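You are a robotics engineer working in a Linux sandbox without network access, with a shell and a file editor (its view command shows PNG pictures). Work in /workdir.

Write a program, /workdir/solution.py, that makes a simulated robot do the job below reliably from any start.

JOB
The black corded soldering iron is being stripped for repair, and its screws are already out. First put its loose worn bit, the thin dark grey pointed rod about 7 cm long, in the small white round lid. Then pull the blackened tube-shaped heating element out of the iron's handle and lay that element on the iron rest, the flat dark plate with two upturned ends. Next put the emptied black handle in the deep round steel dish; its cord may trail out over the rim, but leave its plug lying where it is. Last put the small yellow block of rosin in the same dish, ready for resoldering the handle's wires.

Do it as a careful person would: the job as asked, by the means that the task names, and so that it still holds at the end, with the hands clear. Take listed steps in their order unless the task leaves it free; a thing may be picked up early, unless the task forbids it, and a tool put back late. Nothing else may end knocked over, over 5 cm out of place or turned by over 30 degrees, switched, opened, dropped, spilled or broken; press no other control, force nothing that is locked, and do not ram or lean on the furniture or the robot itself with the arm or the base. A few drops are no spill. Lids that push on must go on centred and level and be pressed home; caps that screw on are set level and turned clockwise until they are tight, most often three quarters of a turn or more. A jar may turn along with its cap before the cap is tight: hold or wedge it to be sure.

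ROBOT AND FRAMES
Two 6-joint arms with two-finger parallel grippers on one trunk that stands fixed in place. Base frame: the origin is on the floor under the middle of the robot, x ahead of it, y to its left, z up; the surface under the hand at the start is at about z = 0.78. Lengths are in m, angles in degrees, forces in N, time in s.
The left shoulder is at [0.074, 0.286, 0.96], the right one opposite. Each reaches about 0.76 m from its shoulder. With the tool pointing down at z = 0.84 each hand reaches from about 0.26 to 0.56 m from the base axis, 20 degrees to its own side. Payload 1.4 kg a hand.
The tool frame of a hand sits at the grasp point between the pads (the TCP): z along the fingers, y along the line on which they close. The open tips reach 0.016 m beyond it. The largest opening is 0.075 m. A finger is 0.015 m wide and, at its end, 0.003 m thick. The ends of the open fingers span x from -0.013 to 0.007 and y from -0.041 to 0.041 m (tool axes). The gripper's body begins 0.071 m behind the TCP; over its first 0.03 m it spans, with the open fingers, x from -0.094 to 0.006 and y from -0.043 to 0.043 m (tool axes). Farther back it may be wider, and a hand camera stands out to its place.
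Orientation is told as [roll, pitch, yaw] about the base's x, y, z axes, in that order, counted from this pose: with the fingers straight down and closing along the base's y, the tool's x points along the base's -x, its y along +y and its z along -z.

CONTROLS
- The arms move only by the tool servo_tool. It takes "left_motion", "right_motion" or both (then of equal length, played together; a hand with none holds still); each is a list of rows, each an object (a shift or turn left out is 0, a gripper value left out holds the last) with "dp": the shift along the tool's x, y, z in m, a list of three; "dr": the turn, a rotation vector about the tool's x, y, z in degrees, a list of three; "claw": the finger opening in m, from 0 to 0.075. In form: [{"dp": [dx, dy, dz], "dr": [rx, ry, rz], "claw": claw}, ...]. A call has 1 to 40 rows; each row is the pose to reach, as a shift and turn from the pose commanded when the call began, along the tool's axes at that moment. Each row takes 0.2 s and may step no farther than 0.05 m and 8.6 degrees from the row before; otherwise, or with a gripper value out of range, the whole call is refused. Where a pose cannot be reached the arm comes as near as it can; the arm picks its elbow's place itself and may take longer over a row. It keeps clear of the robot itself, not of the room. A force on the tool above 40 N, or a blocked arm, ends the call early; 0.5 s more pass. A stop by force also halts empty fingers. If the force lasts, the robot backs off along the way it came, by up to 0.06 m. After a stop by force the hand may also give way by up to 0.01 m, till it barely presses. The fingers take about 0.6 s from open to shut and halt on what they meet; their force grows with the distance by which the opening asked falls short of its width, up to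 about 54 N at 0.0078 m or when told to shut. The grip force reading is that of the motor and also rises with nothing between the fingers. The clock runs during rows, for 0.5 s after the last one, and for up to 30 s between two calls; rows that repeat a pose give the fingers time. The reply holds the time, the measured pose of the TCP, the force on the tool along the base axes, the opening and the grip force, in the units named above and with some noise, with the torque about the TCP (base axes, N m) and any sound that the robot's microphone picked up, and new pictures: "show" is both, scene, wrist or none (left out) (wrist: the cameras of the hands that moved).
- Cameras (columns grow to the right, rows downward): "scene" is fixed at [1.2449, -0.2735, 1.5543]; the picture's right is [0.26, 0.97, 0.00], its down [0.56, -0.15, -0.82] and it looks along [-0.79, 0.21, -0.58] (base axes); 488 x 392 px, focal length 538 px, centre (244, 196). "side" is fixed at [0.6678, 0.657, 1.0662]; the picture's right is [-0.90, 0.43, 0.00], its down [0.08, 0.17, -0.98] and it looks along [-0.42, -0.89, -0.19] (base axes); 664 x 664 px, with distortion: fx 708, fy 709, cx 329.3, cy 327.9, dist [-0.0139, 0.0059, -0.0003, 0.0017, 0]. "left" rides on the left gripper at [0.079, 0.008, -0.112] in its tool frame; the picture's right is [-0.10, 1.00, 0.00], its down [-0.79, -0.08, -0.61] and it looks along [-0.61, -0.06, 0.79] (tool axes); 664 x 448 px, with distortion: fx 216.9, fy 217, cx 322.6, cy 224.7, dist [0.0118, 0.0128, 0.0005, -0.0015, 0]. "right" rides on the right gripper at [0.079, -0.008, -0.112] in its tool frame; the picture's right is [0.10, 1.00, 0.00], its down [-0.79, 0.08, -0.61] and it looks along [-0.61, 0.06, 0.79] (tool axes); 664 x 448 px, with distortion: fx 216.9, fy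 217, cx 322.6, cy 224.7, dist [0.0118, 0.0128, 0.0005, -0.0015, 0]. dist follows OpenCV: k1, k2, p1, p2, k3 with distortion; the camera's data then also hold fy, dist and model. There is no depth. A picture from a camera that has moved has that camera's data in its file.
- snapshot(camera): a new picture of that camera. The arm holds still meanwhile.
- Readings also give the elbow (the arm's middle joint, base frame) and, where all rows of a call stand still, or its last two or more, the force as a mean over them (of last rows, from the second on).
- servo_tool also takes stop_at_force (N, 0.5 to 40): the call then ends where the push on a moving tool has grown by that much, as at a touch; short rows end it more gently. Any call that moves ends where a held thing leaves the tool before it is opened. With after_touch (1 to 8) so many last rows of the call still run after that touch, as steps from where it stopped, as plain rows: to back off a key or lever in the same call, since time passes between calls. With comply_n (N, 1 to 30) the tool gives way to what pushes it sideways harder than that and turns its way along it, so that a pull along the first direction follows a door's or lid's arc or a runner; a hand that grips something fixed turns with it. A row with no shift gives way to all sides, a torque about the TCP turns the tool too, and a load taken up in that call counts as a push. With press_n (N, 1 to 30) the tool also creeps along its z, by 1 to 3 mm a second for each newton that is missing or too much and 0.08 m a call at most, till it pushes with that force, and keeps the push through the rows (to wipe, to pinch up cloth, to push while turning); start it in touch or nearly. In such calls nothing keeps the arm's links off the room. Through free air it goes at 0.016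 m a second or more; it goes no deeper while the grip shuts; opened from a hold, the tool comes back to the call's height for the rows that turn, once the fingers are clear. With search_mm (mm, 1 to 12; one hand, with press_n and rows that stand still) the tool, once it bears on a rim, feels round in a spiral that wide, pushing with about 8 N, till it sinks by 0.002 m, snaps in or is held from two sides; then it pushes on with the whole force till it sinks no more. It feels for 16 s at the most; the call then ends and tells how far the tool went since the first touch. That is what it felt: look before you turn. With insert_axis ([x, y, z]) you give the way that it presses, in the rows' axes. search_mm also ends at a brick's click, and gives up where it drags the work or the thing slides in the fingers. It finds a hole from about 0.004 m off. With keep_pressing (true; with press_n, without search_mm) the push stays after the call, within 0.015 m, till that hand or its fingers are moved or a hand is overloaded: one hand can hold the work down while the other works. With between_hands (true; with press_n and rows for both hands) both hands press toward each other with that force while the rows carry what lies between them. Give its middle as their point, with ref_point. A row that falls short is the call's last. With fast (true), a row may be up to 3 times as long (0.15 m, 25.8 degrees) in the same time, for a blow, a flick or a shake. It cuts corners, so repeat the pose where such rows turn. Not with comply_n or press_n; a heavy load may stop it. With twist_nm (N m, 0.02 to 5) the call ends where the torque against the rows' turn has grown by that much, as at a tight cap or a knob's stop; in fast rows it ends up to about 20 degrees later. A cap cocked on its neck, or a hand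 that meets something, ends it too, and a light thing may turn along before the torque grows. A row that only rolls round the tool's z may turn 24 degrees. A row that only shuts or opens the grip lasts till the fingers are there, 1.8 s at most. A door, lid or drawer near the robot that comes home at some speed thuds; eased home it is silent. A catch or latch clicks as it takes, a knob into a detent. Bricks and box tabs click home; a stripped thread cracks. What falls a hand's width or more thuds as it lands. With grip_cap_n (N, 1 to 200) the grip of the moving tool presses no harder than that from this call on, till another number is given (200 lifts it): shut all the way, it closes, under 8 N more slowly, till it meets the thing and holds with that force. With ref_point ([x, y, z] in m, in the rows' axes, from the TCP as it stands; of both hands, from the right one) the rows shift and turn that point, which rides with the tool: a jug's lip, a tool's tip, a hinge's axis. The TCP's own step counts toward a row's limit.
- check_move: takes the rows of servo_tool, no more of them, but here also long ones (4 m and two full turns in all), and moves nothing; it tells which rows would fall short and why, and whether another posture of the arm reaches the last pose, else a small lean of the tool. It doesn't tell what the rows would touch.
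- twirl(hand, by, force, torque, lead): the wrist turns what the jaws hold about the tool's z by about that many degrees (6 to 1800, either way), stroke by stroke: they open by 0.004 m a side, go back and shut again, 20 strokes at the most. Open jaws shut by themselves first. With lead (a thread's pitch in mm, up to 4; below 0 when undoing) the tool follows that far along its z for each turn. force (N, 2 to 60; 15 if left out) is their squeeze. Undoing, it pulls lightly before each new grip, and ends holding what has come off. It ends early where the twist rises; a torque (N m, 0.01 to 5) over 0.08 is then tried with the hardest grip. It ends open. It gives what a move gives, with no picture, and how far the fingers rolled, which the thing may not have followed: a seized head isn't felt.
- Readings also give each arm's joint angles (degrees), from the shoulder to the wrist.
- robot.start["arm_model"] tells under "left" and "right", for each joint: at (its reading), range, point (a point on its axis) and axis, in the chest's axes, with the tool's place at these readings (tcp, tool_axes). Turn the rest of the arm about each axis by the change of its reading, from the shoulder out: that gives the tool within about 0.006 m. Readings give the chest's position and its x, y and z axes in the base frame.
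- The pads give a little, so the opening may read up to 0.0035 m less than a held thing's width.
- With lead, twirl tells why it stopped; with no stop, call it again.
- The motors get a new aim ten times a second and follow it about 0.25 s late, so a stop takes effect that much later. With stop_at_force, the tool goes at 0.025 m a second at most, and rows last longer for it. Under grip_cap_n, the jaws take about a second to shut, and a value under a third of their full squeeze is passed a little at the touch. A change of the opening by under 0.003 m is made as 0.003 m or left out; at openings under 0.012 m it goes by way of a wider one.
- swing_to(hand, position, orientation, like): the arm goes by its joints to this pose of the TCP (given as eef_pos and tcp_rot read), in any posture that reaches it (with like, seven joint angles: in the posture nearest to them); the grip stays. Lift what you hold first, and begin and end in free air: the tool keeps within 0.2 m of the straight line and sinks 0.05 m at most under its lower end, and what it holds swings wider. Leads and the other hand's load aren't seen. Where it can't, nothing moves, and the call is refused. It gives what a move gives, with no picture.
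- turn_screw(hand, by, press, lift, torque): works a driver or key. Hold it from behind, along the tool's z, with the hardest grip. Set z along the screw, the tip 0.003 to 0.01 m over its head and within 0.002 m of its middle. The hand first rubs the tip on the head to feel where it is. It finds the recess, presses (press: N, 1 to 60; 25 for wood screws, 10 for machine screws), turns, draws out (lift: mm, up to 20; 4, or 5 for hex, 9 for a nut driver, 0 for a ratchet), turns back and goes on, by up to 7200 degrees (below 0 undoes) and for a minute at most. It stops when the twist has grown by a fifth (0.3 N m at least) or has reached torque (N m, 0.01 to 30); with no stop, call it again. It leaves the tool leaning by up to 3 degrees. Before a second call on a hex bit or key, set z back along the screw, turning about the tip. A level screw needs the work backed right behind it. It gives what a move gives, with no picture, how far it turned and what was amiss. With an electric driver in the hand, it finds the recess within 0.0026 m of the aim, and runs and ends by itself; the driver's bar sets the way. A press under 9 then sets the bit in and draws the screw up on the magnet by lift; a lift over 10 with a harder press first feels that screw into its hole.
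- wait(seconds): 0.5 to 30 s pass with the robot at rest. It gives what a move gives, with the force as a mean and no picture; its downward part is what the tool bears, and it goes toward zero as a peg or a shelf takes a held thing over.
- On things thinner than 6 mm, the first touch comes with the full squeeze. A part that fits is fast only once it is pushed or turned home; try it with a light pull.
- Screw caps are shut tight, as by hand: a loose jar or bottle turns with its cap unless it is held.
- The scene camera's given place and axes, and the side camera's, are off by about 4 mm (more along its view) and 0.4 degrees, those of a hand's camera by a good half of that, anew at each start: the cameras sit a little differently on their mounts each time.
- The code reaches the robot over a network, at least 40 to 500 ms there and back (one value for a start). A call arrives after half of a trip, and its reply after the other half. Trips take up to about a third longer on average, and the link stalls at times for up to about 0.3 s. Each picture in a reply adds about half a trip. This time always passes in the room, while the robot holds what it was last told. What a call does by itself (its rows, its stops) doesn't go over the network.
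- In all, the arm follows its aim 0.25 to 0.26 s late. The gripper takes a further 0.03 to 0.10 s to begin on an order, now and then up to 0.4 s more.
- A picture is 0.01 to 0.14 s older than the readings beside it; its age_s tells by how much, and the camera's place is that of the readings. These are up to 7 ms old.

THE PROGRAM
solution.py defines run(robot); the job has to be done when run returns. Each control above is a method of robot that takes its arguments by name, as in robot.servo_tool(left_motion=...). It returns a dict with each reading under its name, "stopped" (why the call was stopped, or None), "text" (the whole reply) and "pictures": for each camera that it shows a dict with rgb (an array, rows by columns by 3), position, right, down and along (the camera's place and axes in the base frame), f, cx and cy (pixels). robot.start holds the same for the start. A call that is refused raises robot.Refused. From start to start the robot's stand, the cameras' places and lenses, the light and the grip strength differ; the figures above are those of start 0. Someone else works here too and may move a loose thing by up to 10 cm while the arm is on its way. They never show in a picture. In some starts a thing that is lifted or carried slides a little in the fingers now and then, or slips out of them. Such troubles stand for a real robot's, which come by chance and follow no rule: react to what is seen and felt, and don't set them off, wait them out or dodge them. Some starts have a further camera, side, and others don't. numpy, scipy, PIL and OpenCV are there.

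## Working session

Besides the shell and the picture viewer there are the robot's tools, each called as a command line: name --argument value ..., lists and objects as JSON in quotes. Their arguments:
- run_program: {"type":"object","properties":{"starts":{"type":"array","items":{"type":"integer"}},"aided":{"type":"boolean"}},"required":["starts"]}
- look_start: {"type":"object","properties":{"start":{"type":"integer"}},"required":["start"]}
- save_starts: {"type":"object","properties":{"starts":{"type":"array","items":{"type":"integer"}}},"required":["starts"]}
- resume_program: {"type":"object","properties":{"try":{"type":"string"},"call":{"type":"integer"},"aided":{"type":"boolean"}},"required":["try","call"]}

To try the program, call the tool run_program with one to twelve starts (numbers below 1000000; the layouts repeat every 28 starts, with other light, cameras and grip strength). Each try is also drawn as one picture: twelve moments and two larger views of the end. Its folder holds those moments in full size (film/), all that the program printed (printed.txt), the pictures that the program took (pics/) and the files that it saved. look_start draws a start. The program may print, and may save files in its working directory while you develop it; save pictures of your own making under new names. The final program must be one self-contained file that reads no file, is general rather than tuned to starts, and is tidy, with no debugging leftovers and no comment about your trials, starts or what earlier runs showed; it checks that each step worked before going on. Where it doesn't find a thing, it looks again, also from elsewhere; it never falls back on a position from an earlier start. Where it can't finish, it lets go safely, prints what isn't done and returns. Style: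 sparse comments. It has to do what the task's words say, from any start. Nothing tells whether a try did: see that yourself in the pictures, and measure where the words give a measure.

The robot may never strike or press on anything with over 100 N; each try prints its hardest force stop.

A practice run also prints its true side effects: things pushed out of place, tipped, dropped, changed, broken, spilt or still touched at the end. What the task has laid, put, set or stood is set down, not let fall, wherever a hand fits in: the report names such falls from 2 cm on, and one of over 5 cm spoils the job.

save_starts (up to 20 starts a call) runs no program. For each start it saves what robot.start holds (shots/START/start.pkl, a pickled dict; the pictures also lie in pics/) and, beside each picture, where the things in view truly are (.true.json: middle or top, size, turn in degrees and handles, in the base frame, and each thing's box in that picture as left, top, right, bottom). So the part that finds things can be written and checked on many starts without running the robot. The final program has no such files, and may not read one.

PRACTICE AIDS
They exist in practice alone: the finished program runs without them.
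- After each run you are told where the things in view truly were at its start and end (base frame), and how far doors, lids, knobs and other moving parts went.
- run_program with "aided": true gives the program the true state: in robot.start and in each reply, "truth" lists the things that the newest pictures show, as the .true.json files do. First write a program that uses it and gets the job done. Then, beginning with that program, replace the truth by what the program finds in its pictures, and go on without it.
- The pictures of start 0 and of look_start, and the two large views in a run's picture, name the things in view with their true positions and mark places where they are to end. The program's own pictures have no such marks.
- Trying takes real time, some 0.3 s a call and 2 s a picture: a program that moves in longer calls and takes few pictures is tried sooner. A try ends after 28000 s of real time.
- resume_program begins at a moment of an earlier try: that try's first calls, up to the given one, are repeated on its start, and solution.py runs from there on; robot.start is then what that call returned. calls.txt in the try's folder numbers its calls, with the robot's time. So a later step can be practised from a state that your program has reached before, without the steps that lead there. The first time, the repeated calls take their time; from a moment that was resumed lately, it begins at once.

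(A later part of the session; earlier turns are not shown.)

```bash
cd /workdir; cat dev/src/c_shapes.py
```

```text
# ---------------------------------------------------------------- outlines

def turned_parts(*profiles, axis=0, corners=20):
    """Convex solids of revolution from (place on the axis, radius) pairs in millimetres."""
    angle = np.arange(corners) * 2 * np.pi / corners
    rings = lambda profile: np.concatenate(
        [np.c_[np.full(corners, at), radius * np.cos(angle), radius * np.sin(angle)] for at, radius in profile])
    return [np.roll(rings(profile), axis, 1) / 1000 for profile in profiles]


def round_wall(*profile, pieces=24):
    """Convex pieces of a vessel's wall from (height, radius) pairs in millimetres."""
    ray = lambda k, z, r: about("z", k * 360 / pieces) @ [r / 1000, 0, z / 1000]
    return [np.array([ray(k + j, *point) for j in (0, 1) for point in pair])
            for k in range(pieces) for pair in zip(profile, profile[1:])]


class Shape:
    """Convex parts in a thing's own frame, and how the colour changes on stepping out of it."""

    def __init__(self, name, parts, cue, height=0.0, slope=0.0, symmetry=360, unseen=(), any_edge=0.0, walls=None):
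        self.name, self.parts, self.unseen = name, parts, list(unseen)
        self.walls = walls or self.parts + self.unseen
        self.cue, self.any_edge = np.array(cue, np.float32), any_edge
        self.height, self.slope, self.symmetry = height, slope, symmetry

    def lying(self, xy, yaw, floor=BENCH):
        return frame([xy[0], xy[1], floor + self.height], about("z", yaw) @ about("y", -self.slope))

    def solids(self, pose):
        return [moved(pose, part) for part in self.parts + self.unseen]

    def contrast(self, step):
        value = step @ self.cue + self.any_edge * np.abs(step.mean(-1))
        return value / (np.abs(value) + 0.15)


def outline(project, solids, drawn, spacing):
    """Points on the joint silhouette of convex solids, with their outward normals in the picture."""
    hulls = []
    for solid in solids:
        pixels = project(solid)
        order = cv2.convexHull(pixels.astype(np.float32), returnPoints=False)[:, 0]
        edges = np.roll(pixels[order], -1, 0) - pixels[order]
        lengths = np.linalg.norm(edges, axis=1) + 1e-9
        hulls.append((solid[order], pixels[order], np.c_[edges[:, 1], -edges[:, 0]] / lengths[:, None], lengths))
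    points, normals = [], []
    for k, (corners, _, outward, lengths) in enumerate(hulls[:drawn]):
        ends = np.cumsum(lengths)
        along = np.arange(spacing / 2, ends[-1], spacing)
        i = np.searchsorted(ends, along)
        share = 1 - (ends[i] - along) / lengths[i]
        on_edge = corners[i] + share[:, None] * (np.roll(corners, -1, 0)[i] - corners[i])
        probe = project(on_edge) + outward[i]
        keep = np.ones(len(probe), bool)
        for j, (_, pixels, facing, _) in enumerate(hulls):
            if j != k:
                keep &= (probe @ facing.T - (pixels * facing).sum(1)).max(1) > 0
        points.append(on_edge[keep])
        normals.append(outward[i][keep])
    return np.concatenate(points), np.concatenate(normals)


def log_colour(view):
    if "log" not in view.features:
        view.features["log"] = np.log(blur(view.rgb.astype(np.float32), 0.6) + 15)
    return view.features["log"]


class Edges:
    """A shape's outline in some views, with the contrast found across it."""

    STEP = 0.5
    SPAN = 2

    def __init__(self, shape, pose, views, freedom, relief):
        gains, tables = [np.zeros((0, len(freedom)))], []
        solids = shape.solids(pose)
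        found = []
        for view in views:
            if min(view.local(solid)[:, 2].min() for solid in solids) < 0.015:
                continue
            size = np.ptp(view.project(np.concatenate(solids)), axis=0).max()
            points, normals = outline(view.project, solids, len(shape.parts), np.clip(size / 45, 1.5, 5))
            pixels = view.project(points)
            keep = sample(view.clear_for.get(shape, view.clear).astype(np.float32), pixels) > 0.99
            if relief:
                keep &= ~relief.hides(points, view.pose[:3, 3])
            keep &= ((pixels > 4) & (pixels < np.array(view.clear.shape[::-1]) - 5)).all(1)
            if keep.any():
                points, normals, pixels = points[keep], normals[keep], pixels[keep]
                stepped = [points + 0.01 * (t[:3] + np.cross(t[3:], points - pose[:3, 3])) for t in freedom]
                gains.append(np.stack([((view.project(p) - pixels) * normals).sum(1) * 100 for p in stepped], 1))
                found.append((view, pixels, normals))
        self.gain = np.concatenate(gains)
        self.reach = int(np.clip(1.5 * np.abs(self.gain).max(initial=0), 3, 50) / self.STEP)
        offsets = np.arange(-self.reach - self.SPAN, self.reach + self.SPAN + 1) * self.STEP
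        for view, pixels, normals in found:
            colours = sample(log_colour(view), pixels[:, None] + offsets[:, None] * normals[:, None], np.nan)
            tables.append(np.nan_to_num(shape.contrast(colours[:, 2 * self.SPAN:] - colours[:, :-2 * self.SPAN])))
        self.table = np.concatenate(tables) if tables else np.zeros((0, 2 * self.reach + 1))

    def values(self, amounts):
        index = np.clip(amounts @ self.gain.T / self.STEP + self.reach, 1, 2 * self.reach - 1)
        nearest, rows = np.round(index).astype(int), np.arange(len(self.table))
        before, here, after = (self.table[rows, nearest + k] for k in (-1, 0, 1))
        part = index - nearest
        return here + part * (after - before) / 2 + (part ** 2 + 0.25) * (after + before - 2 * here) / 2

    def best(self):
        """The amounts of each freedom, from -1 to 1, that lay the outline on the most contrast."""
        rng = np.random.default_rng(0)
        best, spread = np.zeros(self.gain.shape[1]), 1.0
        for count in (700, 200, 120, 80, 80):
            tries = np.clip(best + spread * np.r_[[0 * best], rng.uniform(-1, 1, (count, len(best)))], -1, 1)
            worth = self.values(tries).sum(1) - 0.2 * (tries ** 2).sum(1)
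            best, spread = tries[worth.argmax()], spread * 0.42
        return best

    def support(self):
        """Mean contrast of the outline, and that of its weakest side."""
        if len(self.table) < 12:
            return 0.0, 0.0
        values = self.table[:, self.reach - 1:self.reach + 2].max(1)
        lean = self.gain[:, :2] / (np.linalg.norm(self.gain[:, :2], axis=1, keepdims=True) + 1e-9)
        sides = [np.maximum(sign * lean[:, k], 0) ** 4 for k in range(lean.shape[1]) for sign in (1, -1)]
        return values.mean(), min((values @ w / w.sum() for w in sides if w.sum() > 1.5), default=0.0)


def on_level(shift, degrees):
    """Freedom to slide and turn on a level support."""
    def freedom(pose):
        along = about("z", heading(pose))
        return [np.r_[along[:, k] * shift, 0, 0, 0] for k in (0, 1)] + [np.r_[0, 0, 0, UP * np.radians(degrees)]] * (degrees > 0)
    return freedom


def in_space(shift, degrees):
    """Freedom to shift any way and to swing the long axis."""
    def freedom(pose):
        return ([np.r_[pose[:3, k] * shift, 0, 0, 0] for k in range(3)]
                + [np.r_[0, 0, 0, pose[:3, k] * np.radians(degrees)] for k in (1, 2)] * (degrees > 0))
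    return freedom


def fit(shape, pose, views, freedom, relief=None, scales=(1, 0.4, 0.15)):
    """Lay a shape's outline on the pictures; gives the pose and a score from 0 to 1."""
    for scale in scales:
        twists = np.array(freedom(pose)) * scale
        edges = Edges(shape, pose, views, twists, relief)
        if len(edges.table) < 12:
            return pose, 0.0
        pose = nudged(pose, edges.best() @ twists)
    mean, weakest = Edges(shape, pose, views, np.array(freedom(pose)) * 0.01, relief).support()
    return pose, (mean + weakest) / 2


def candidates(shape, views, count, near=None, radius=0.16):
    """Likely poses of a shape on the bench, from the edges that the views show from above."""
    shrink = 2
    field, weight = 0, 0.15
    for view in views:
        pixels, detail = view.plan_view(shape.height, shrink)
        image = blur(cv2.remap(log_colour(view) @ shape.cue, pixels, None, cv2.INTER_LINEAR), 0.7)
        slope = cv2.Sobel(image, -1, 1, 0, scale=0.25) * 1j + cv2.Sobel(image, -1, 0, 1, scale=0.25)
        good = cv2.erode(cv2.remap(view.clear, pixels, None, cv2.INTER_NEAREST), disc(2))
        good = good * np.clip(cv2.resize(detail, good.shape[::-1]) - 0.15, 0, 0.6)
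        field, weight = field + good * slope / (np.abs(slope) + 0.15), weight + good
    field = field / weight
    width = np.ptp(np.concatenate(shape.parts)[:, 1]) / (MAP_STEP * shrink)
    field = [blur(part.astype(np.float32), np.clip(width / 14, 0.3, 1.3)) for part in (field.real, field.imag)]
    rows, columns = field[0].shape
    pad = 80
    field = [np.pad(part, pad) for part in field]
    from_above = lambda points: points[:, :2] / (MAP_STEP * shrink)
    points, normals = outline(from_above, shape.parts, len(shape.parts), 1.0)
    stride = max(1, len(points) // 60)
    points, normals = from_above(points[::stride]), normals[::stride]
    best, best_yaw = np.full((rows, columns), -1, np.float32), np.zeros((rows, columns))
    for yaw in np.arange(0, shape.symmetry, 6):
        spin = about("z", yaw)[:2, :2]
        total = np.zeros((rows, columns), np.float32)
        for (i, j), normal in zip(np.round(points @ spin.T).astype(int) + pad, normals @ spin.T):
            for part, share in zip(field, normal):
                cv2.scaleAdd(part[i:i + rows, j:j + columns], share, total, total)
        best_yaw[total > best] = yaw
        best = np.maximum(best, total)
    peaks = np.argwhere(best == cv2.dilate(best, disc(6)))
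    places = map_points(peaks * shrink + (shrink - 1) / 2)[:, :2]
    wanted = (np.abs(places - WORK_MIDDLE) < WORK_HALF).all(1)
    if near is not None:
        wanted &= np.linalg.norm(places - near[:2], axis=1) < radius
    order = [k for k in np.argsort(-best[tuple(peaks.T)]) if wanted[k]][:count]
    return [shape.lying(places[k], best_yaw[tuple(peaks[k])]) for k in order]


WORK_MIDDLE, WORK_HALF = np.array([0.44, 0.05]), np.array([0.28, 0.45])

DARK, YELLOW, WHITE, STEEL = (2.0, -1.0, 0.0), (1.0, -2.0, 1.0), (1.0, -1.0, -1.0), (2.0, -1.0, -1.0)

BIT_PARTS = turned_parts([(-36, 3.5), (26, 3.5), (36, 0.8)], corners=12)
HANDLE_PARTS = turned_parts([(-61, 11), (-20, 12.5), (41, 12.5)], [(41, 12.5), (51.5, 17.5)], [(51.5, 20.3), (62.5, 20.3)])
ELEMENT_PARTS = turned_parts([(-38.5, 18), (-37, 18)], [(-37, 6.9), (46, 6.9)])
ELEMENT_STUB = turned_parts([(-46.5, 7), (-38.5, 7)])
ELEMENT_SEAT = frame([0.1013, 0, 0])
CORD_STUB = turned_parts([(-77, 3), (-61, 4.5)], corners=8)
BALL = turned_parts([(4.2 * np.cos(a), 4.2 * np.sin(a)) for a in np.radians([5, 45, 90, 135, 175])], axis=2, corners=12)[0]
ROSIN_PARTS = [(box((-0.0133, 0.0133), (-0.0153, 0.0153), (-0.0038, 0.0038))[:, None] + BALL).reshape(-1, 3)]

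BIT = Shape("bit", BIT_PARTS, DARK, 0.0035)
IRON = Shape("iron", HANDLE_PARTS + [moved(ELEMENT_SEAT, ELEMENT_PARTS[1])], DARK, 0.016, 4, unseen=CORD_STUB)
HANDLE = Shape("handle", HANDLE_PARTS, DARK, 0.016, 4, unseen=CORD_STUB)
ELEMENT = Shape("element", ELEMENT_PARTS, DARK, 0.0125, -7.5, unseen=ELEMENT_STUB, any_edge=0.3)
ROSIN = Shape("rosin", ROSIN_PARTS, YELLOW, 0.008, symmetry=180)
LID = Shape("lid", turned_parts([(-10, 37), (-0.7, 43.3)], axis=2, corners=40), WHITE, 0.01, symmetry=1,
            walls=round_wall((-8, 37), (0, 42)))
DISH = Shape("dish", turned_parts([(-1, 75.4)], axis=2, corners=48), STEEL, 0.042, symmetry=1, any_edge=0.5,
             walls=round_wall((-40, 60), (-30, 64), (0, 73), (0, 75)))
REST_HORNS = [np.r_[box((x - 0.005, x + 0.005), (0, side * 0.016), (0,)),
                    box((x - 0.005, x + 0.005), (side * 0.029, side * 0.032), (0.034,))]
              for x in (-0.058, 0.058) for side in (1, -1)]
REST = Shape("rest", [box((-0.075, 0.075), (-0.035, 0.035), (-0.002, 0))], DARK, 0.002, symmetry=180,
             unseen=REST_HORNS, walls=REST_HORNS)
FINGERTIPS = Shape(
    "fingertips",
    [np.array([[x, side * (37.8 + y), z] for x, z, thick in
               ((5, 16, 2.5), (-5.7, 16, 2.5), (6.5, -16, 7.9), (-31.5, -16, 4)) for y in (0, thick)]) / 1000
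     for side in (1, -1)],
    (0.6, 0.4, 0.0), unseen=[box((-0.06, 0.012), (side * 0.03, side * 0.07), (-0.014, -0.06)) for side in (1, -1)])
```

```bash
cd /workdir; cat dev/src/d_rig.py dev/src/e_plan.py
```

```text
# ---------------------------------------------------------------- the robot

def line(start, end):
    return [nudged(start, share * twist_between(start, end)) for share in np.arange(1, 9) / 8]


def eased(steps):
    count = int(np.ceil(1.5 * steps + 1e-6))
    t = np.arange(1, count + 1) / count
    return t * t * (3 - 2 * t)


class Hand:
    """An arm's readings, and the error in them that its camera has shown."""

    def __init__(self, name, start):
        self.name, self.side = name, SIDES[name]
        self.chain = Chain(start["arm_model"][name], start)
        self.read(start)
        self.told_mount = inverse(self.told) @ View(name, start["pictures"][name]).told
        self.mount = self.told_mount.copy()
        self.offset, self.rest = np.zeros(6), np.zeros(6)
        self.sightings = []
        self.aim = self.told.copy()
        self.friction, self.sag = np.radians([0.2, 0.7, 0.45, 0.45, 0.25, 0.25]), np.zeros(6)
        self.holding = self.in_hand = None

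    def read(self, reply):
        get = lambda key: reply[f"{self.name}_{key}"]
        self.told = frame(get("eef_pos"), Rotation.from_euler("xyz", get("tcp_rot"), degrees=True).as_matrix() @ DOWN_TOOL)
        self.q = self.chain.solve(self.told, np.radians(get("joint angles"))[Chain.JOINTS])[0][0]
        self.opening, self.force = get("grip_width"), np.array(get("contact_force"))

    def true_poses(self, q):
        return [nudged(pose, self.rest) for pose in self.chain.forward(q + self.offset)[0]]

    @property
    def pose(self):
        return self.true_poses(self.q)[0]

    def joints_for(self, poses, seed=None):
        """Joint readings at which the tool truly is at these poses, and the room left to the limits."""
        poses = np.array(poses).reshape(-1, 4, 4)
        poses[:, :3, 3] -= self.rest[:3]
        poses[:, :3, :3] = turn(-self.rest[3:]) @ poses[:, :3, :3]
        q, met = self.chain.solve(poses, seed)
        return q - self.offset, np.where(met, self.chain.margin(q - self.offset), -90)

    def learn(self, view):
        """Take the error of the readings from a located picture: joint offsets, and what they leave over."""
        told, true = view.told @ inverse(self.told_mount), view.pose @ inverse(self.mount)
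        q = self.chain.solve(told, self.chain.guess(told[None]))[0]
        weight = np.array([1, 1, 1, 0.2, 0.2, 0.2])
        self.sightings.append((self.chain.forward(q)[1][0] * weight[:, None], twist_between(told, true) * weight))
        gains, errors = (np.concatenate(column) for column in zip(*self.sightings))
        self.offset = np.linalg.solve(gains.T @ gains + 0.002 * np.eye(6), gains.T @ errors)
        self.rest = twist_between(self.chain.forward(q + self.offset)[0][0], true)

    @property
    def lag(self):
        return self.chain.solve(self.aim, self.q)[0][0] - self.q

    def aims_for(self, path, keep_load):
        """Joint commands that lead the readings along a path in spite of the joints' friction."""
        lead = self.lag - self.sag
        band = 0.6 * self.friction if keep_load else self.friction
        low, high = (np.minimum(-band, lead), np.maximum(band, lead)) if keep_load else (-band, band)
        aims = [self.q + self.lag]
        for before, q in zip(np.r_[[self.q], path], path):
            lead = np.clip(lead + 3 * (q - before), low, high)
            aims.append(q + lead + self.sag)
        return np.array(aims), lead / self.friction

    def learn_friction(self, leads):
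        """Set the friction and sag by how far the arm trails at the end of a free move."""
        error = np.clip(self.lag - self.sag - leads * self.friction, -0.012, 0.012)
        self.friction = np.clip(self.friction + 0.2 * error * leads, 0.001, 0.04)
        self.sag += 0.3 * error

    def paced(self, q, stride):
        """Poses along a path of joint angles, cut anew into rows that ease in and out."""
        poses = self.chain.forward(q)[0]
        sizes = np.array([apart(a, b) for a, b in zip(poses, poses[1:])]) / [stride, 5.0]
        done = np.r_[0, np.cumsum(sizes.max(1) + 1e-6)]
        return self.chain.forward(np.stack([np.interp(eased(done[-1]) * done[-1], done, joint) for joint in q.T], 1))[0]

    def cloud(self):
        """Points of the gripper and of what it holds, in the tool's frame."""
        own = hand_cloud(round(self.opening, 3))
        return np.r_[own, moved(self.in_hand, thing_cloud(self.holding))] if self.holding else own

    def solids(self, with_camera=True):
        """Convex pieces of the gripper and the arm where they are now."""
        parts = [moved(self.pose, part) for part in hand_parts(self.opening) + CAMERA_PARTS * with_camera]
        _, _, points, axes = self.chain.forward(self.q + self.offset)
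        joints = [points[0, 0] - 0.04 * UP, *points[0, 1:4], points[0, 5]]
        ball = box((-1, 1), (-1, 1), (-1, 1)) * 0.036
        parts += [np.r_[a + ball, b + ball] for a, b in zip(joints, joints[1:])]
        outward = axes[0, 4] * np.sign(axes[0, 4] @ (points[0, 4] - points[0, 5]))
        return parts + [np.r_[points[0, 4] + 0.8 * ball, points[0, 4] + 0.04 * outward + 0.8 * ball]]


class Rig:
    """Moves the hands by their true poses and takes located pictures."""

    def __init__(self, robot):
        self.robot = robot
        self.hands = {name: Hand(name, robot.start) for name in SIDES}
        self.fixed, self.keyframes, self.heard = {}, [], ""

    def other(self, hand):
        return next(h for h in self.hands.values() if h is not hand)

    def servo(self, paths, claw=None, **options):
        """Command poses (a path for each hand); gives why the call stopped early, if it did."""
        rows = {}
        for hand, path in paths.items():
            steps = inverse(hand.aim) @ path
            rows[f"{hand.name}_motion"] = [
                {"dp": step[:3, 3].tolist(), "dr": np.degrees(turn_of(step[:3, :3])).tolist(),
                 **({} if claw is None else {"claw": float(claw)})} for step in steps]
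        reply = self.robot.servo_tool(**rows, **options)
        for hand in self.hands.values():
            hand.read(reply)
        for hand, path in paths.items():
            hand.aim = hand.told.copy() if reply["stopped"] else path[-1]
        self.heard = reply.get("heard") or ""
        return reply["stopped"]

    def play(self, joints, stride=0.03, keep_load=False, **options):
        """Run through joint readings (a path for each hand)."""
        aims = {hand: hand.aims_for(q, keep_load) for hand, q in joints.items()}
        paths = {hand: hand.paced(q, stride) for hand, (q, _) in aims.items()}
        count = max(map(len, paths.values()))
        for first in range(0, count, 40):
            index = np.arange(first, min(first + 40, count))
            stopped = self.servo({hand: path[np.minimum(index, len(path) - 1)] for hand, path in paths.items()}, **options)
            if stopped:
                return stopped
        for hand, (_, leads) in aims.items():
            if not keep_load:
                hand.learn_friction(leads)
        return None

    def slide(self, hand, goal, stride=0.015, **options):
        q, room = hand.joints_for(line(hand.pose, goal), hand.q)
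        if room.min() < min(0, hand.chain.margin(hand.q)) - 3:
            raise Setback(f"the {hand.name} arm cannot follow its way")
        return self.play({hand: q}, stride, **options)

    def settle(self, hand, goal, within=0.0012):
        for _ in range(3):
            distance, angle = apart(hand.pose, goal)
            if distance < within and angle < 1 or self.slide(hand, goal, keep_load=True):
                break

    def travel(self, hand, goal, relief, claw=None):
        """Go to a pose, rising only as far as the things on the way ask for."""
        start, shares = hand.pose, np.linspace(0, 1, 41)[:, None]
        end, room = hand.joints_for(goal)
        if room[0] < -3:
            raise Setback(f"the {hand.name} arm cannot reach its goal")
        even = hand.q + shares * (end[0] - hand.q)
        poses = np.array(hand.true_poses(even))
        poses[:, :3, 3] = start[:3, 3] + shares * (goal[:3, 3] - start[:3, 3])
        points = moved(poses, hand.cloud())
        lifts = np.maximum(relief.depth(points, 6), BENCH - points[..., 2].min(1)) + 0.012
        lifts = np.maximum(lifts, 0) * (apart(start, goal)[0] > 0.015 or apart(start, goal)[1] > 6)
        lifts = uniform_filter1d(maximum_filter1d(lifts, 7), 5)
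        q, room = hand.joints_for(shifted(poses, lifts[:, None] * UP), even)
        if room.min() < min(0, hand.chain.margin(hand.q)) - 3:
            raise Setback(f"the {hand.name} arm finds no way to its goal")
        return self.play({hand: np.r_[q, end]}, 0.022 if hand.holding else 0.03, claw=claw)

    def grip(self, hand, opening, **options):
        """Move the fingers, with the arm's command eased back to where the arm is."""
        lag = hand.sag + np.clip(hand.lag - hand.sag, -0.4 * hand.friction, 0.4 * hand.friction)
        if np.abs(hand.lag - lag).max() > 0.012:
            self.servo({hand: hand.paced(np.array([hand.q + hand.lag, hand.q + lag]), 0.015)})
        return self.servo({hand: hand.chain.forward([hand.q + lag] * 3)[0]}, opening, **options)

    def view_of(self, camera, picture):
        view = View(camera, picture)
        if camera in self.hands:
            hand = self.hands[camera]
            told = view.told @ inverse(hand.told_mount)
            view.pose = hand.true_poses(hand.chain.solve(told, hand.q)[0])[0] @ hand.mount
        elif camera in self.fixed:
            view.pose, view.located = self.fixed[camera].pose.copy(), True
        view.clear = 1 - view.cover([s for h in self.hands.values() for s in h.solids(h.name != camera)], 5)
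        loaded = [hand for hand in self.hands.values() if hand.holding]
        view.clear_for = {hand.holding: view.clear for hand in loaded}
        view.clear = view.clear & (1 - view.cover([s for h in loaded for s in h.holding.solids(h.pose @ h.in_hand)], 4))
        return view

    def snap(self, camera):
        return self.view_of(camera, self.robot.snapshot(camera=camera)["pictures"][camera])

    def look(self, hand):
        """A picture from a hand's camera, located on the bench's grain where enough of that shows."""
        view = self.snap(hand.name)
        expected = view.pose.copy()
        view.rectify()
        weights = np.diag([100.0] * 3 + [30.0] * 3)
        prior = lambda _: (weights @ twist_between(expected, view.pose), weights)
        for reach in (20, 5):
            links = link_up(view, best_partners(view, self.keyframes, 3), reach)
            if not links:
                view.pose = expected
                return view
            adjust([view], links, prior)
            view.rectify()
        distance, angle = apart(expected, view.pose)
        if distance > 0.03 or angle > 8:
            view.pose = expected
            return view
        view.located = True
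        hand.learn(view)
        known = np.max([k.seen * k.detail for k in self.keyframes], 0)
        if sum(link.count for link in links) > 150 and (view.seen * view.detail > 1.6 * known + 0.1).sum() > 150:
            self.keyframes.append(view)
        return view

    def survey_prior(self, views):
        misfit, jacobian = np.zeros((len(views), 6)), np.zeros((6 * len(views),) * 2)
        for k, view in enumerate(views):
            gain = np.eye(6)
            if view.camera in self.hands:
                hand = self.hands[view.camera]
                tool = view.pose @ inverse(hand.mount)
                error = twist_between(view.told @ inverse(hand.told_mount), tool)
                gain[:3, 3:] = -skew(tool[:3, 3] - view.pose[:3, 3])
                weights = np.diag([1 / 0.005] * 3 + [1 / 0.08] * 3)
            else:
                error = twist_between(view.told, view.pose)
                weights = np.eye(6) / 0.005
                weights[:3, :3] = np.diag([1 / 0.003, 1 / 0.003, 1 / 0.007]) @ view.told[:3, :3].T
            misfit[k] = weights @ error
            jacobian[6 * k:6 * k + 6, 6 * k:6 * k + 6] = weights @ gain
        return misfit.ravel(), jacobian

    def map_bench(self, views):
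        """Set the cameras' mounts by the fingertips, then locate all the views together."""
        for hand in self.hands.values():
            own = [View(hand.name, {**picture_of(v), "position": hand.told_mount[:3, 3],
                                    **dict(zip(("right", "down", "along"), hand.told_mount[:3, :3].T))})
                   for v in views if v.camera == hand.name]
            tips, score = fit(FINGERTIPS, frame(), own, in_space(0.006, 0), scales=(1, 0.6, 0.3, 0.1))
            if score > 0.4:
                hand.mount = inverse(tips) @ hand.told_mount
        for reach in (55, 16, 4):
            for view in views:
                view.rectify()
            pairs = {frozenset((v, o)): (v, o) for v in views for o in best_partners(v, views, 3)}
            links = [link for a, b in pairs.values() for link in link_up(a, [b], reach)]
            adjust(views, links, self.survey_prior)
        for view in views:
            view.rectify()
            view.located = any(view in (link.a, link.b) for link in links)
            if view.camera not in self.hands:
                self.fixed[view.camera] = view
            elif view.located:
                self.hands[view.camera].learn(view)
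        self.keyframes = [view for view in views if view.located]


def picture_of(view):
    return {"rgb": view.rgb, "f": view.focal[0], "fy": view.focal[1], "cx": view.centre[0] + 0.5,
            "cy": view.centre[1] + 0.5, "dist": view.dist}


# ---------------------------------------------------------------- room to move

def skin(parts, spacing):
    """Evenly spread points on the faces of convex parts, their outermost corners among them."""
    points = []
    for part in parts:
        for corners in part[ConvexHull(part, qhull_options="QJ").simplices]:
            count = int(np.linalg.norm(np.ptp(corners, axis=0)) / spacing * 1.5) + 1
            u, v = np.triu_indices(count + 1)
            points.append(np.c_[u, v - u, count - v] @ corners / count)
    points = np.concatenate(points)
    points = points[np.argsort(-np.linalg.norm(points - points.mean(0), axis=1))]
    return points[np.unique(np.round(points / spacing).astype(int), axis=0, return_index=True)[1]]


@functools.cache
def hand_cloud(opening):
    parts = hand_parts(opening)
    tips = np.concatenate([part[part[:, 2] > 0] for part in parts])
    return np.concatenate([tips, skin(parts[:2], 0.008), skin(parts[2:5] + CAMERA_PARTS[1:], 0.02)])


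@functools.cache
def thing_cloud(shape):
    return skin(shape.parts + shape.unseen, 0.007)


@functools.cache
def wall_cloud(shape):
    return skin(shape.walls, 0.0013)


class Relief:
    """Heights of what stands on the bench, grown by several margins."""

    ORIGIN, STEP, SIZE = np.array([0.0, -0.6]), 0.002, (480, 660)
    MARGINS = {1: 6.0, 3: 1.5, 6: 0.4, 10: 0.1}

    def __init__(self, clouds):
        heights = np.zeros(self.SIZE, np.float32)
        heights[:int(PLATFORM_FRONT / self.STEP) + 1] = PLATFORM_TOP
        for cloud in clouds:
            np.maximum.at(heights, self.cells(cloud), cloud[:, 2])
        self.grown = {cells: cv2.dilate(heights, disc(cells)) for cells in (0, *self.MARGINS)}

    def cells(self, points):
        index = np.round((points[..., :2] - self.ORIGIN) / self.STEP).astype(int)
        return tuple(np.moveaxis(np.clip(index, 0, np.array(self.SIZE) - 1), -1, 0))

    def depth(self, points, margin):
        """How far each set of points lies under the grown heights."""
        return (self.grown[margin][self.cells(points)] - points[..., 2]).max(-1)

    def hides(self, points, eye):
        ways = (eye - points) / np.linalg.norm(eye - points, axis=1, keepdims=True)
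        return self.depth(points[:, None] + ways[:, None] * np.arange(0.004, 0.1, 0.003)[:, None], 0) > 0

    def cost(self, points):
        return sum(weight * np.log1p(np.maximum(self.depth(points, margin) / 0.004 + 0.15 * margin, 0))
                   for margin, weight in self.MARGINS.items())


def reach_cost(hand, poses):
    """Penalty for tool poses near the ends of the arm's joints, there and a little higher."""
    q, room = hand.joints_for(poses)
    room = np.minimum(room, hand.joints_for(shifted(poses, 0.05 * UP), q)[1])
    return np.maximum(20 - room, 0) ** 2 / 100 + 20 * (room < 3)


def posture_cost(hand, poses, opening, relief):
    """Penalty for tool poses that are hard to reach, close to other things, or far from upright."""
    points = moved(poses, hand_cloud(round(opening, 3)))
    bulk = points[:, hand_cloud(round(opening, 3))[:, 2] < -0.03, 2].min(1)
    sideways = np.abs(poses[:, 2, 1])
    return (reach_cost(hand, poses) + relief.cost(points) + np.maximum(BENCH + 0.03 - bulk, 0) * 300 + 12 * sideways ** 2)


def off_floor(poses, floor, opening):
    """The tool poses, raised where need be so that the fingertips stay over the floor."""
    corners = np.concatenate([TIP_CORNERS + [0, side * (opening / 2 + 0.0025), 0] for side in (1, -1)])
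    lowest = moved(poses, corners)[..., 2].min(-1)
    return shifted(poses, np.maximum(floor - lowest, 0)[..., None] * UP)


class Grip:
    """Where a thing may be taken: places on its x axis, and turns about its z with the width met."""

    def __init__(self, places, widths, depth, leans, slack):
        self.places, self.widths, self.depth, self.leans, self.slack = places, widths, depth, leans, slack

    def choices(self):
        """Tool poses in the thing's frame, their widths and how much each is disliked."""
        poses, widths, costs = [], [], []
        for (rank, place), (yaw, width), lean in itertools.product(enumerate(self.places), self.widths.items(), self.leans):
            poses.append(tool_pose([place, 0, 0], yaw, lean) @ frame([0, 0, -self.depth]))
            widths.append(width)
            costs.append(0.3 * rank + ((lean - self.leans[0]) / 25) ** 2)
        return np.array(poses), np.array(widths), np.array(costs)


GRIPS = {
    BIT: Grip([-0.003], {0: 0.007, 180: 0.007}, 0.013, [15, 5, 25, 35, -5], 0.022),
    IRON: Grip([-0.012, -0.024, 0.0], {0: 0.024}, 0.004, [25, 15, 35, 5], 0.024),
    HANDLE: Grip([0.0, -0.015, 0.015], {0: 0.024, 180: 0.024}, 0.004, [25, 15, 35, 5, 45], 0.024),
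    ELEMENT: Grip([0.012, 0.0], {180: 0.013, 0: 0.013}, 0.008, [25, 15, 35, 5, 45], 0.024),
    ROSIN: Grip([0.0], {0: 0.039, 90: 0.035, 180: 0.039, 270: 0.035}, 0.0125, [20, 14, 26, 5, 35], 0.018),
}
```

```bash
cd /workdir; cat dev/src/f_job.py; cat dev/debug_tail.py dev/build.py dev/lib.py
```

```text
# ---------------------------------------------------------------- the job

SURE = {BIT: 0.42, IRON: 0.42, HANDLE: 0.42, ELEMENT: 0.42, ROSIN: 0.33, LID: 0.4, DISH: 0.42, REST: 0.45}
HOME = {BIT: LID, ELEMENT: REST, HANDLE: DISH, ROSIN: DISH}
FLOORS = {LID: 0.0015, REST: 0.002, DISH: 0.0015}
LOOKOUTS = [(0.30, 0.13, 0.95), (0.40, 0.14, 0.93), (0.36, 0.30, 0.95)]
PARKED = (0.29, 0.31, 0.98)


class Job:
    def __init__(self, robot):
        self.rig = Rig(robot)
        self.left, self.right = self.rig.hands["left"], self.rig.hands["right"]
        self.poses, self.support, self.lost = {}, {}, set()

    # ---- seeing

    def relief(self, *without):
        return Relief([moved(pose, wall_cloud(shape)) for shape, pose in self.poses.items() if shape not in without])

    def survey(self):
        rig = self.rig
        views = [rig.view_of(camera, picture) for camera, picture in rig.robot.start["pictures"].items()]
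        for x, y, z in LOOKOUTS:
            goals = {hand: hand.joints_for(tool_pose([x, hand.side * y, z]))[0] for hand in rig.hands.values()}
            rig.play({hand: np.linspace(hand.q, q[0], 12) for hand, q in goals.items()})
            views += [rig.snap(name) for name in rig.hands]
        rig.map_bench(views)
        for shape in (DISH, LID, REST, IRON, ROSIN, BIT):
            if not self.search(shape, rig.keyframes):
                self.lost.add(shape)

    def search(self, shape, views, near=None):
        relief = self.relief(shape)
        freedom = on_level(0.008, 8 * (shape.symmetry > 1))
        found = [fit(shape, pose, views, freedom, relief) for pose in candidates(shape, views, 6, near)]
        pose, score = max(found, key=lambda pair: pair[1], default=(None, 0))
        if score < SURE[shape]:
            return False
        self.poses[shape], self.support[shape] = pose, list(views)
        self.lost.discard(shape)
        return True

    def track(self, shape, views):
        before, relief = self.poses[shape], self.relief(shape)
        freedom = on_level(0.006, 5 * (shape.symmetry > 1))
        pose, score = fit(shape, before, views, freedom, relief)
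        if score < SURE[shape]:
            if score != 0 and not self.search(shape, views, before[:3, 3]):
                self.lost.add(shape)
            return
        if apart(before, pose)[0] < 0.003 and apart(before, pose)[1] < 3:
            views = [v for v in self.support[shape] if v.camera in SIDES][-3:] + views
            pose, _ = fit(shape, pose, views, freedom, relief, scales=(0.4, 0.15))
        self.poses[shape], self.support[shape] = pose, views
        self.lost.discard(shape)

    def observe(self, *hands):
        views = [self.rig.look(hand) for hand in hands] + [self.rig.snap(camera) for camera in self.rig.fixed]
        for shape in list(self.poses):
            self.track(shape, views)
        for hand in self.rig.hands.values():
            if hand.holding:
                self.refit_held(hand, views)
        return views

    def refit_held(self, hand, views):
        tool = hand.pose[:3, :3]
        freedom = lambda pose: [np.r_[tool[:, 0] * 0.01, 0, 0, 0], np.r_[tool[:, 2] * 0.008, 0, 0, 0],
                                np.r_[0, 0, 0, tool[:, 1] * np.radians(10)], np.r_[tool[:, 1] * 0.002, 0, 0, 0]]
        pose, score = fit(hand.holding, hand.pose @ hand.in_hand, views, freedom, self.relief())
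        if score > SURE[hand.holding]:
            hand.in_hand = centred(inverse(hand.pose) @ pose)

    # ---- moving

    def go(self, hand, goal, claw=None):
        stopped = self.rig.travel(hand, goal, self.relief(), claw)
        if stopped:
            raise Setback(f"the {hand.name} hand was stopped: {stopped}")

    def park(self, hand):
        x, y, z = PARKED
        goal = tool_pose([x, hand.side * y, z])
        if apart(hand.pose, goal)[0] > 0.03:
            self.go(hand, goal)

    def floor_under(self, point):
        for vessel, thickness in FLOORS.items():
            if vessel in self.poses and over(vessel, self.poses[vessel], point):
                return BENCH + thickness
        return BENCH

    def targets(self, shape):
        """Poses in which a thing would lie in its place, and how much each is disliked."""
        vessel = HOME[shape]
        home, floor = self.poses[vessel], BENCH + FLOORS[vessel]
        centre = home[:3, 3]
        if shape is BIT:
            poses = [shape.lying(centre, yaw, floor) for yaw in range(0, 360, 15)]
        elif shape is ELEMENT:
            poses = [shape.lying(centre, heading(home) + yaw, floor) for yaw in (0, 180)]
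        elif shape is HANDLE:
            poses = [frame([*centre[:2], floor + 0.03], about("z", yaw) @ about("y", 10)) @ frame([-0.005, 0, 0])
                     for yaw in range(0, 91, 15)]
        else:
            poses = [shape.lying(centre + about("z", way) @ [radius, 0, 0], way + yaw, floor)
                     for way in range(0, 360, 6) for radius in (0.031, 0.034, 0.037, 0.04) for yaw in (0, 90, 180, 270)]
        poses = np.array(poses)
        if shape is ROSIN:
            costs = self.relief(shape).cost(moved(poses, thing_cloud(shape)))
            best = np.argsort(costs)[:120]
            return poses[best], costs[best] - costs.min()
        rolled = [(pose @ frame(rotation=about("x", roll)), 0) for pose in poses for roll in (0, -12, 12, -24, 24)]
        return np.array([pose for pose, _ in rolled]), np.zeros(len(rolled))

    def best_target(self, hand, shape, in_hand, width, targets, relief):
        poses, costs = targets
        floor = self.floor_under(poses[0, :3, 3])
        tools = off_floor(poses @ inverse(in_hand), floor, width)
        costs = costs + posture_cost(hand, tools, width + 0.008, relief) + 0.5 * (1 - tools[:, 2, 0] / -0.42) ** 2
        if hand.holding is shape:
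            costs += 0.15 * (3 - np.einsum("nij,ij->n", tools[:, :3, :3], hand.pose[:3, :3])) ** 0.5
        best = costs.argmin()
        return tools[best], costs[best]

    def choose_grasp(self, shape, hands, then):
        """The hand and grasp that suit both the thing where it lies and what `then` rates."""
        grasps, widths, dislikes = GRIPS[shape].choices()
        pose, relief, options = self.poses[shape], self.relief(shape), []
        for hand, width in itertools.product(hands, set(widths)):
            index = np.flatnonzero(widths == width)
            opening = width + GRIPS[shape].slack
            tools = off_floor(pose @ grasps[index], self.floor_under(pose[:3, 3]) + 0.0005, opening)
            costs = dislikes[index] + posture_cost(hand, tools, opening, relief)
            options += [(cost, hand, inverse(pose) @ tool, width) for cost, tool in zip(costs, tools)]
        options.sort(key=lambda option: option[0])
        best = (np.inf,)
        for cost, hand, grasp, width in options:
            if cost < best[0]:
                best = min(best, (cost + then(hand, inverse(grasp), width), hand, grasp, width), key=lambda option: option[0])
        return best

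    def pick(self, shape, hands, then):
        rig = self.rig
        for _ in range(4):
            planned_for = self.poses[shape]
            cost, hand, grasp, width = self.choose_grasp(shape, hands, then)
            if not rig.other(hand).holding:
                self.park(rig.other(hand))
            self.go(hand, shifted(planned_for @ grasp, 0.045 * UP), claw=width + GRIPS[shape].slack)
            for height in (0.012, 0.0, None):
                self.observe(hand)
                distance, angle = apart(planned_for, self.poses[shape])
                if shape in self.lost or distance > 0.007 or angle > 8:
                    break
                goal = self.poses[shape] @ grasp
                if height is None:
                    rig.settle(hand, goal)
                    return self.close_on(hand, shape, width)
                if rig.slide(hand, shifted(goal, height * UP), 0.012):
                    break
            rig.slide(hand, frame([*hand.pose[:2, 3], (planned_for @ grasp)[2, 3] + 0.045], hand.pose[:3, :3]))
            if shape in self.lost:
                raise Setback(f"the {shape.name} is not where it was")
        raise Setback(f"could not get the fingers round the {shape.name}")

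    def close_on(self, hand, shape, width):
        rig = self.rig
        rig.grip(hand, 0.0)
        if not width - 0.0045 < hand.opening < width + 0.004:
            self.let_go(hand)
            raise Setback(f"the fingers did not close on the {shape.name}")
        hand.holding, hand.in_hand = shape, centred(inverse(hand.pose) @ self.poses.pop(shape))
        rig.slide(hand, shifted(hand.pose, 0.022 * UP), 0.008)
        self.observe(hand)
        return hand

    def let_go(self, hand):
        rig = self.rig
        if hand.holding:
            self.poses[hand.holding], self.support[hand.holding] = hand.pose @ hand.in_hand, []
        hand.holding = None
        rig.grip(hand, min(hand.opening + 0.011, FULL_OPEN))
        rig.slide(hand, shifted(hand.pose, 0.06 * UP), 0.012)

    def put(self, hand):
        rig, shape = self.rig, hand.holding
        for _ in range(5):
            goal, _ = self.best_target(hand, shape, hand.in_hand, hand.opening, self.targets(shape), self.relief())
            lift = max(self.poses[HOME[shape]][2, 3] - BENCH, 0.01) + 0.012
            hover = shifted(goal, lift * UP)
            distance, angle = apart(hand.pose, hover)
            if distance < 0.008 and angle < 6:
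                break
            self.go(hand, hover)
            self.observe(hand)
        rig.settle(hand, hover)
        rig.slide(hand, shifted(goal, 0.005 * UP), 0.008)
        rig.look(hand)
        rig.settle(hand, shifted(goal, 0.004 * UP))
        rig.slide(hand, goal, 0.004)
        self.observe(hand)
        self.let_go(hand)
        self.observe(hand)

    def transfer(self, shape):
        hand = next((hand for hand in self.rig.hands.values() if hand.holding is shape), None)
        if hand is None:
            targets, relief = self.targets(shape), self.relief(shape)
            then = lambda hand, in_hand, width: self.best_target(hand, shape, in_hand, width, targets, relief)[1]
            hand = self.pick(shape, [hand for hand in self.rig.hands.values() if not hand.holding], then)
        self.put(hand)

    def plan_pull(self, hand, in_hand, width):
        """Where to hold the iron out, the other hand's grasp on its element, and the cost of the two."""
        helper, relief = self.rig.other(hand), self.relief(IRON)
        irons = np.array([frame([x, y, BENCH + 0.06], about("z", yaw * helper.side)) for x in np.arange(0.28, 0.43, 0.035)
                          for y in np.arange(-0.1, 0.11, 0.04) for yaw in (60, 75, 90, 105)])
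        tools = irons @ inverse(in_hand)
        costs = posture_cost(hand, tools, width, relief) + relief.cost(moved(irons, thing_cloud(IRON)))
        own = cKDTree(moved(inverse(in_hand), hand_cloud(round(width, 3))))
        grasps, _, dislikes = GRIPS[ELEMENT].choices()
        options = []
        for grasp, dislike in zip(ELEMENT_SEAT @ grasps, dislikes):
            gap = own.query(moved(grasp, hand_cloud(0.037)))[0].min()
            if gap > 0.025 and grasp[0, 0] > 0:
                total = costs + dislike + posture_cost(helper, irons @ grasp, 0.037, relief)
                total += reach_cost(helper, irons @ frame([0.06, 0, 0]) @ grasp)
                total += self.best_target(helper, ELEMENT, inverse(grasp) @ ELEMENT_SEAT, 0.013, self.targets(ELEMENT), relief)[1]
                options.append((total.min(), tools[total.argmin()], grasp))
        return min(options, key=lambda option: option[0], default=(np.inf,))

    def pull_element(self):
        rig = self.rig
        hand = self.pick(IRON, [self.right], lambda *grasp: self.plan_pull(*grasp)[0])
        helper = rig.other(hand)
        _, tool, grasp = self.plan_pull(hand, hand.in_hand, hand.opening)
        self.go(hand, tool)
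        self.observe(hand)
        target = lambda: hand.pose @ hand.in_hand @ grasp
        self.go(helper, target() @ frame([0, 0, -0.05]), claw=0.037)
        for back in (0.018, 0.0):
            self.observe(helper, hand)
            rig.slide(helper, target() @ frame([0, 0, -back]), 0.01)
        self.observe(helper, hand)
        rig.settle(helper, target())
        rig.grip(helper, 0.0)
        axis = (hand.pose @ hand.in_hand)[:3, 0]
        outward = {hand: -axis, helper: axis}
        began = {h: h.pose for h in outward}
        spread = 0.0
        for _ in range(16):
            goals = {h: h.joints_for(shifted(began[h], way * (spread / 2 + 0.007)), h.q)[0] for h, way in outward.items()}
            stopped = rig.play(goals, 0.006, keep_load=True)
            before, spread = spread, sum((h.pose[:3, 3] - began[h][:3, 3]) @ way for h, way in outward.items())
            if stopped or spread - before > 0.013 or rig.heard:
                break
        rig.play({h: h.joints_for(shifted(began[h], way * 0.03), h.q)[0] for h, way in outward.items()}, 0.015)
        hand.holding = HANDLE
        helper.holding, helper.in_hand = ELEMENT, centred(inverse(grasp) @ ELEMENT_SEAT)
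        self.observe(helper, hand)


def centred(in_hand):
    """The pose of a thing in the tool's frame once the pads have laid it square between them."""
    axis = np.abs(in_hand[1, :3]).argmax()
    facing = in_hand[:3, axis] * np.sign(in_hand[1, axis])
    return frame(in_hand[:3, 3] * [1, 0, 1], turn(np.cross(facing, [0, 1, 0])) @ in_hand[:3, :3])


def over(vessel, pose, point):
    local = moved(inverse(pose), point)
    size = np.abs(np.concatenate(vessel.parts)).max(0)[:2]
    return np.linalg.norm(local[:2] / size, ord=2 if vessel.symmetry == 1 else np.inf) < 1


def run(robot):
    job = Job(robot)
    job.survey()
    job.transfer(BIT)
    job.pull_element()
    job.transfer(ELEMENT)
    job.park(job.left)
    job.transfer(HANDLE)
    job.transfer(ROSIN)
    for hand in (job.left, job.right):
        job.park(hand)


# ================= development only =================
import pickle, traceback, time
np.set_printoptions(suppress=True, linewidth=200, precision=1, legacy='1.25')
_LOG, _VIEWS, _TRUTH = [], [], {}
_NAMES = {'bit': 'old soldering bit', 'iron': 'soldering iron', 'handle': 'soldering iron', 'element': 'iron heating element',
          'rosin': 'block of rosin', 'lid': 'cloudy tub lid', 'dish': 'steel parts dish', 'rest': 'soldering iron rest'}


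def _strip(r):
    r = dict(r)
    if 'pictures' in r:
        r['pictures'] = {c: {k: v for k, v in p.items() if k != 'rgb'} for c, p in r['pictures'].items()}
    return r


_GOAL = {}
def _miss(h, r):
    g = _GOAL.pop(h, None)
    return '' if g is None else f" miss={(np.array(r[h + '_eef_pos']) - g) * 1000}"


_play = Rig.play
def _played(rig, joints, *a, **k):
    for hand, q in joints.items(): _GOAL[hand.name] = hand.chain.forward(q[-1])[0][0, :3, 3]
    return _play(rig, joints, *a, **k)
Rig.play = _played


class _Proxy:
    def __init__(self, robot):
        self._r, self.start, self.Refused, self.n = robot, robot.start, robot.Refused, 0
        _LOG.append(('start', {}, _strip(robot.start)))
        for t in robot.start.get('truth') or []: _TRUTH[t['name']] = t

    def __getattr__(self, name):
        def call(**k):
            self.n += 1
            r = getattr(self._r, name)(**k)
            _LOG.append((name, k, _strip(r)))
            for t in r.get('truth') or []: _TRUTH[t['name']] = t
            if name == 'servo_tool':
                for h in SIDES:
                    if h + '_motion' in k:
                        rows = k[h + '_motion']
                        print(f"   [{self.n}] t={r['time_s']} {h} rows={len(rows)} pos={np.array(r[h + '_eef_pos']) * 1000} rot={r[h + '_tcp_rot']} F={r[h + '_contact_force']} w={r[h + '_grip_width'] * 1000:.1f} {r['stopped'] or ''}{_miss(h, r)}",
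                              *[f"{kk}={v}" for kk, v in r.items() if 'sound' in kk or 'heard' in kk], *[f"{kk}={v}" for kk, v in k.items() if 'motion' not in kk])
            return r
        return call


def _wrap(cls, name, after):
    inner = getattr(cls, name)
    def outer(self, *a, **k):
        out = inner(self, *a, **k)
        after(self, out, *a, **k)
        return out
    setattr(cls, name, outer)


_SCORES = {}
_fit = fit
def fit(shape, *a, **k):
    out = _fit(shape, *a, **k)
    _SCORES.setdefault(shape.name, []).append(round(float(out[1]), 2))
    return out


def _err(name, pose):
    t = _TRUTH.get(_NAMES[name])
    e = '' if not t else f" err={(pose[:3, 3] - t['centre'])[:2 if name in ('lid', 'dish', 'rest') else 3] * 1000}"
    return f"{name} {pose[:3, 3] * 1000} h={heading(pose):.0f} s={np.degrees(np.arcsin(pose[2, 0])):.0f}{e} {_SCORES.get(name, [])[:7]}"


_SHOWN = {}
def _state(job, out, *a, **k):
    for s, p in job.poses.items():
        sc = _SCORES.get(s.name, [1])
        if s not in _SHOWN or apart(_SHOWN[s], p)[0] > 0.0012 or s in job.lost or 0 < sc[0] < 0.5 - 0.1 * (s is ROSIN):
            print('      ', _err(s.name, p), 'LOST' if s in job.lost else '')
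            _SHOWN[s] = p
    for h in job.rig.hands.values():
        if h.holding:
            _SHOWN.pop(h.holding, None)
            print('       HELD', _err(h.holding.name, h.pose @ h.in_hand), 'in_hand', h.in_hand[:3, 3] * 1000, f'{np.degrees(np.arcsin(h.in_hand[2, 0])):.1f}')
    _SCORES.clear()
    _LOG.append(('state', job.rig.robot.n, {'poses': {s.name: p for s, p in job.poses.items()}, 'truth': dict(_TRUTH),
                 'held': {h.holding.name: h.pose @ h.in_hand for h in job.rig.hands.values() if h.holding}}))


def _viewed(rig, view, camera, picture):
    view.n = rig.robot.n
    _VIEWS.append(dict(n=view.n, camera=camera, pose=view.pose, hands={h.name: (h.pose, h.opening) for h in rig.hands.values()}))
    view.record = _VIEWS[-1]


_look = Rig.look
def _looked(rig, hand):
    before = hand.pose
    view = _look(rig, hand)
    view.record.update(pose=view.pose, located=view.located); view.record['hands'][hand.name] = (hand.pose, hand.opening)
    print(f"     look[{view.n}] {hand.name} located={view.located} shift={twist_between(before, hand.pose)[:3] * 1000} {apart(before, hand.pose)[1]:.1f}deg keys={len(rig.keyframes)}")
    return view


def _mapped(rig, out, views):
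    for v in views: v.record.update(pose=v.pose, located=v.located)
    print('map', [(v.camera, v.located) for v in views], [(h.name, np.degrees(h.offset), (h.mount - h.told_mount)[:3, 3] * 1000) for h in rig.hands.values()])


Rig.look = _looked
_wrap(Rig, 'view_of', _viewed)
_wrap(Rig, 'map_bench', _mapped)
_wrap(Job, 'observe', _state)
_wrap(Job, 'survey', _state)
_wrap(Job, 'choose_grasp', lambda job, out, shape, *a: print('GRASP', shape.name, round(out[0], 2), *((out[1].name, out[2][:3, 3] * 1000, out[2][:3, 2] * 10, out[3]) if len(out) > 1 else ())))
_run = run


def run(robot):
    t0 = time.process_time()
    try:
        _run(_Proxy(robot))
    except Exception:
        print(traceback.format_exc())
    finally:
        print('cpu', round(time.process_time() - t0), 'calls', len([e for e in _LOG if e[0] != 'state']), 'pictures', len(_VIEWS))
        pickle.dump((_LOG, _VIEWS), open('log.pkl', 'wb'))
import glob,sys
s=''.join(open(f).read() for f in sorted(glob.glob('/workdir/dev/src/*.py')))
if 'final' not in sys.argv: s+=open('/workdir/dev/debug_tail.py').read()
open('/workdir/solution.py','w').write(s)
compile(s,'solution.py','exec'); print(len(s.splitlines()),'lines')
import glob,pickle,json,time,sys
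for f in sorted(glob.glob('/workdir/dev/src/*.py')): exec(compile(open(f).read(),f,'exec'))
np.set_printoptions(suppress=True,linewidth=220,legacy='1.25',precision=4)
def start(s): return pickle.load(open(f'/workdir/shots/{s}/start.pkl','rb'))
def truth(s):
    T={}
    for f in glob.glob(f'/workdir/shots/{s%4}/pics/*.true.json'):
        for t in json.load(open(f))['things']: T[t['name']]=t
    return T
def draw(view,items,K=3,size=(480,360),centre=None,gamma=0.7):
    c=view.project((items[0][1][:3,3] if centre is None else centre)[None])[0]
    A=np.array([[K,0,size[0]/2-K*c[0]],[0,K,size[1]/2-K*c[1]]])
    im=cv2.warpAffine((255*(view.rgb[:,:,::-1]/255)**gamma).astype('u1'),A,size,flags=cv2.INTER_CUBIC)
    for shape,pose in items:
        P,N=outline(view.project,shape.solids(pose),len(shape.parts),6/K)
        for u in view.project(P)@A[:,:2].T+A[:,2]:
            cv2.circle(im,(int(round(u[0])),int(round(u[1]))),1,(0,255,0),-1)
    return im
def sheet(ims,cols,out='/workdir/dev/m1.png'):
    h=max(i.shape[0] for i in ims); w=max(i.shape[1] for i in ims)
    M=np.zeros((h*((len(ims)+cols-1)//cols),w*cols,3),np.uint8)
    for k,i in enumerate(ims): M[k//cols*h:k//cols*h+i.shape[0],k%cols*w:k%cols*w+i.shape[1]]=i
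    cv2.imwrite(out,M)
def label(im,t):
    cv2.putText(im,str(t),(4,16),0,0.5,(0,0,0),3); cv2.putText(im,str(t),(4,16),0,0.5,(0,255,255),1); return im
SH={s.name:s for s in (BIT,IRON,HANDLE,ELEMENT,ROSIN,LID,DISH,REST)}
class Run:
    def __init__(self,tag):
        self.dir=sorted(glob.glob(f'/workdir/runs/{tag}*'))[0]
        self.log,self.recs=pickle.load(open(self.dir+'/log.pkl','rb'))
        files=sorted(glob.glob(self.dir+'/pics/*.png'),key=lambda f:int(f.split('/')[-1].split('_')[0]))
        self.pics={(0,c):(p,f'{self.dir}/pics/000_{c}.png') for c,p in self.log[0][2]['pictures'].items()}
        files=[f for f in files if not f.split('/')[-1].startswith('000_')]
        n=0; self.calls={}
        for name,k,r in self.log[1:]:
            if name=='state': continue
            n+=1; self.calls[n]=(name,k,r)
            for c,p in (r.get('pictures') or {}).items():
                f=next(f for f in files if f.endswith(c+'.png')); files.remove(f); self.pics[(n,c)]=(p,f)
        self.states={k:r for name,k,r in self.log if name=='state'}
    def picture(self,n,c):
        p,f=self.pics[(n,c)]; return {**p,'rgb':cv2.imread(f)[:,:,::-1].copy()}
    def view(self,n,c=None):
        r=next(r for r in self.recs if r['n']==n and c in (None,r['camera']))
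        v=View(r['camera'],self.picture(n,r['camera'])); v.pose=r['pose']; v.n=n; v.hands=r['hands']; v.located=r.get('located')
        v.clear=1-v.cover([moved(p,q) for h,(p,o) in r['hands'].items() for q in hand_parts(o)+CAMERA_PARTS*(h!=v.camera)],5)
        return v
    def state(self,n):
        k=min([k for k in self.states if k>=n] or [max(self.states)]); s=self.states[k]; return {**s['poses'],**s['held']},s['truth']
    def numbers(self,cams=('left','right','side','scene')): return [r['n'] for r in self.recs if r['camera'] in cams and r['n']>0]
def zoomed(view,shape,pose,size=(480,360),fill=0.7,extra=(),gamma=0.7):
    ext=np.ptp(view.project(np.concatenate(shape.solids(pose))),axis=0); K=float(np.clip(fill*min(size[0]/ext[0],size[1]/ext[1]),0.6,8))
    return label(draw(view,[(shape,pose),*extra],K,size,gamma=gamma),f'{view.n} {view.camera} x{K:.1f}')
```

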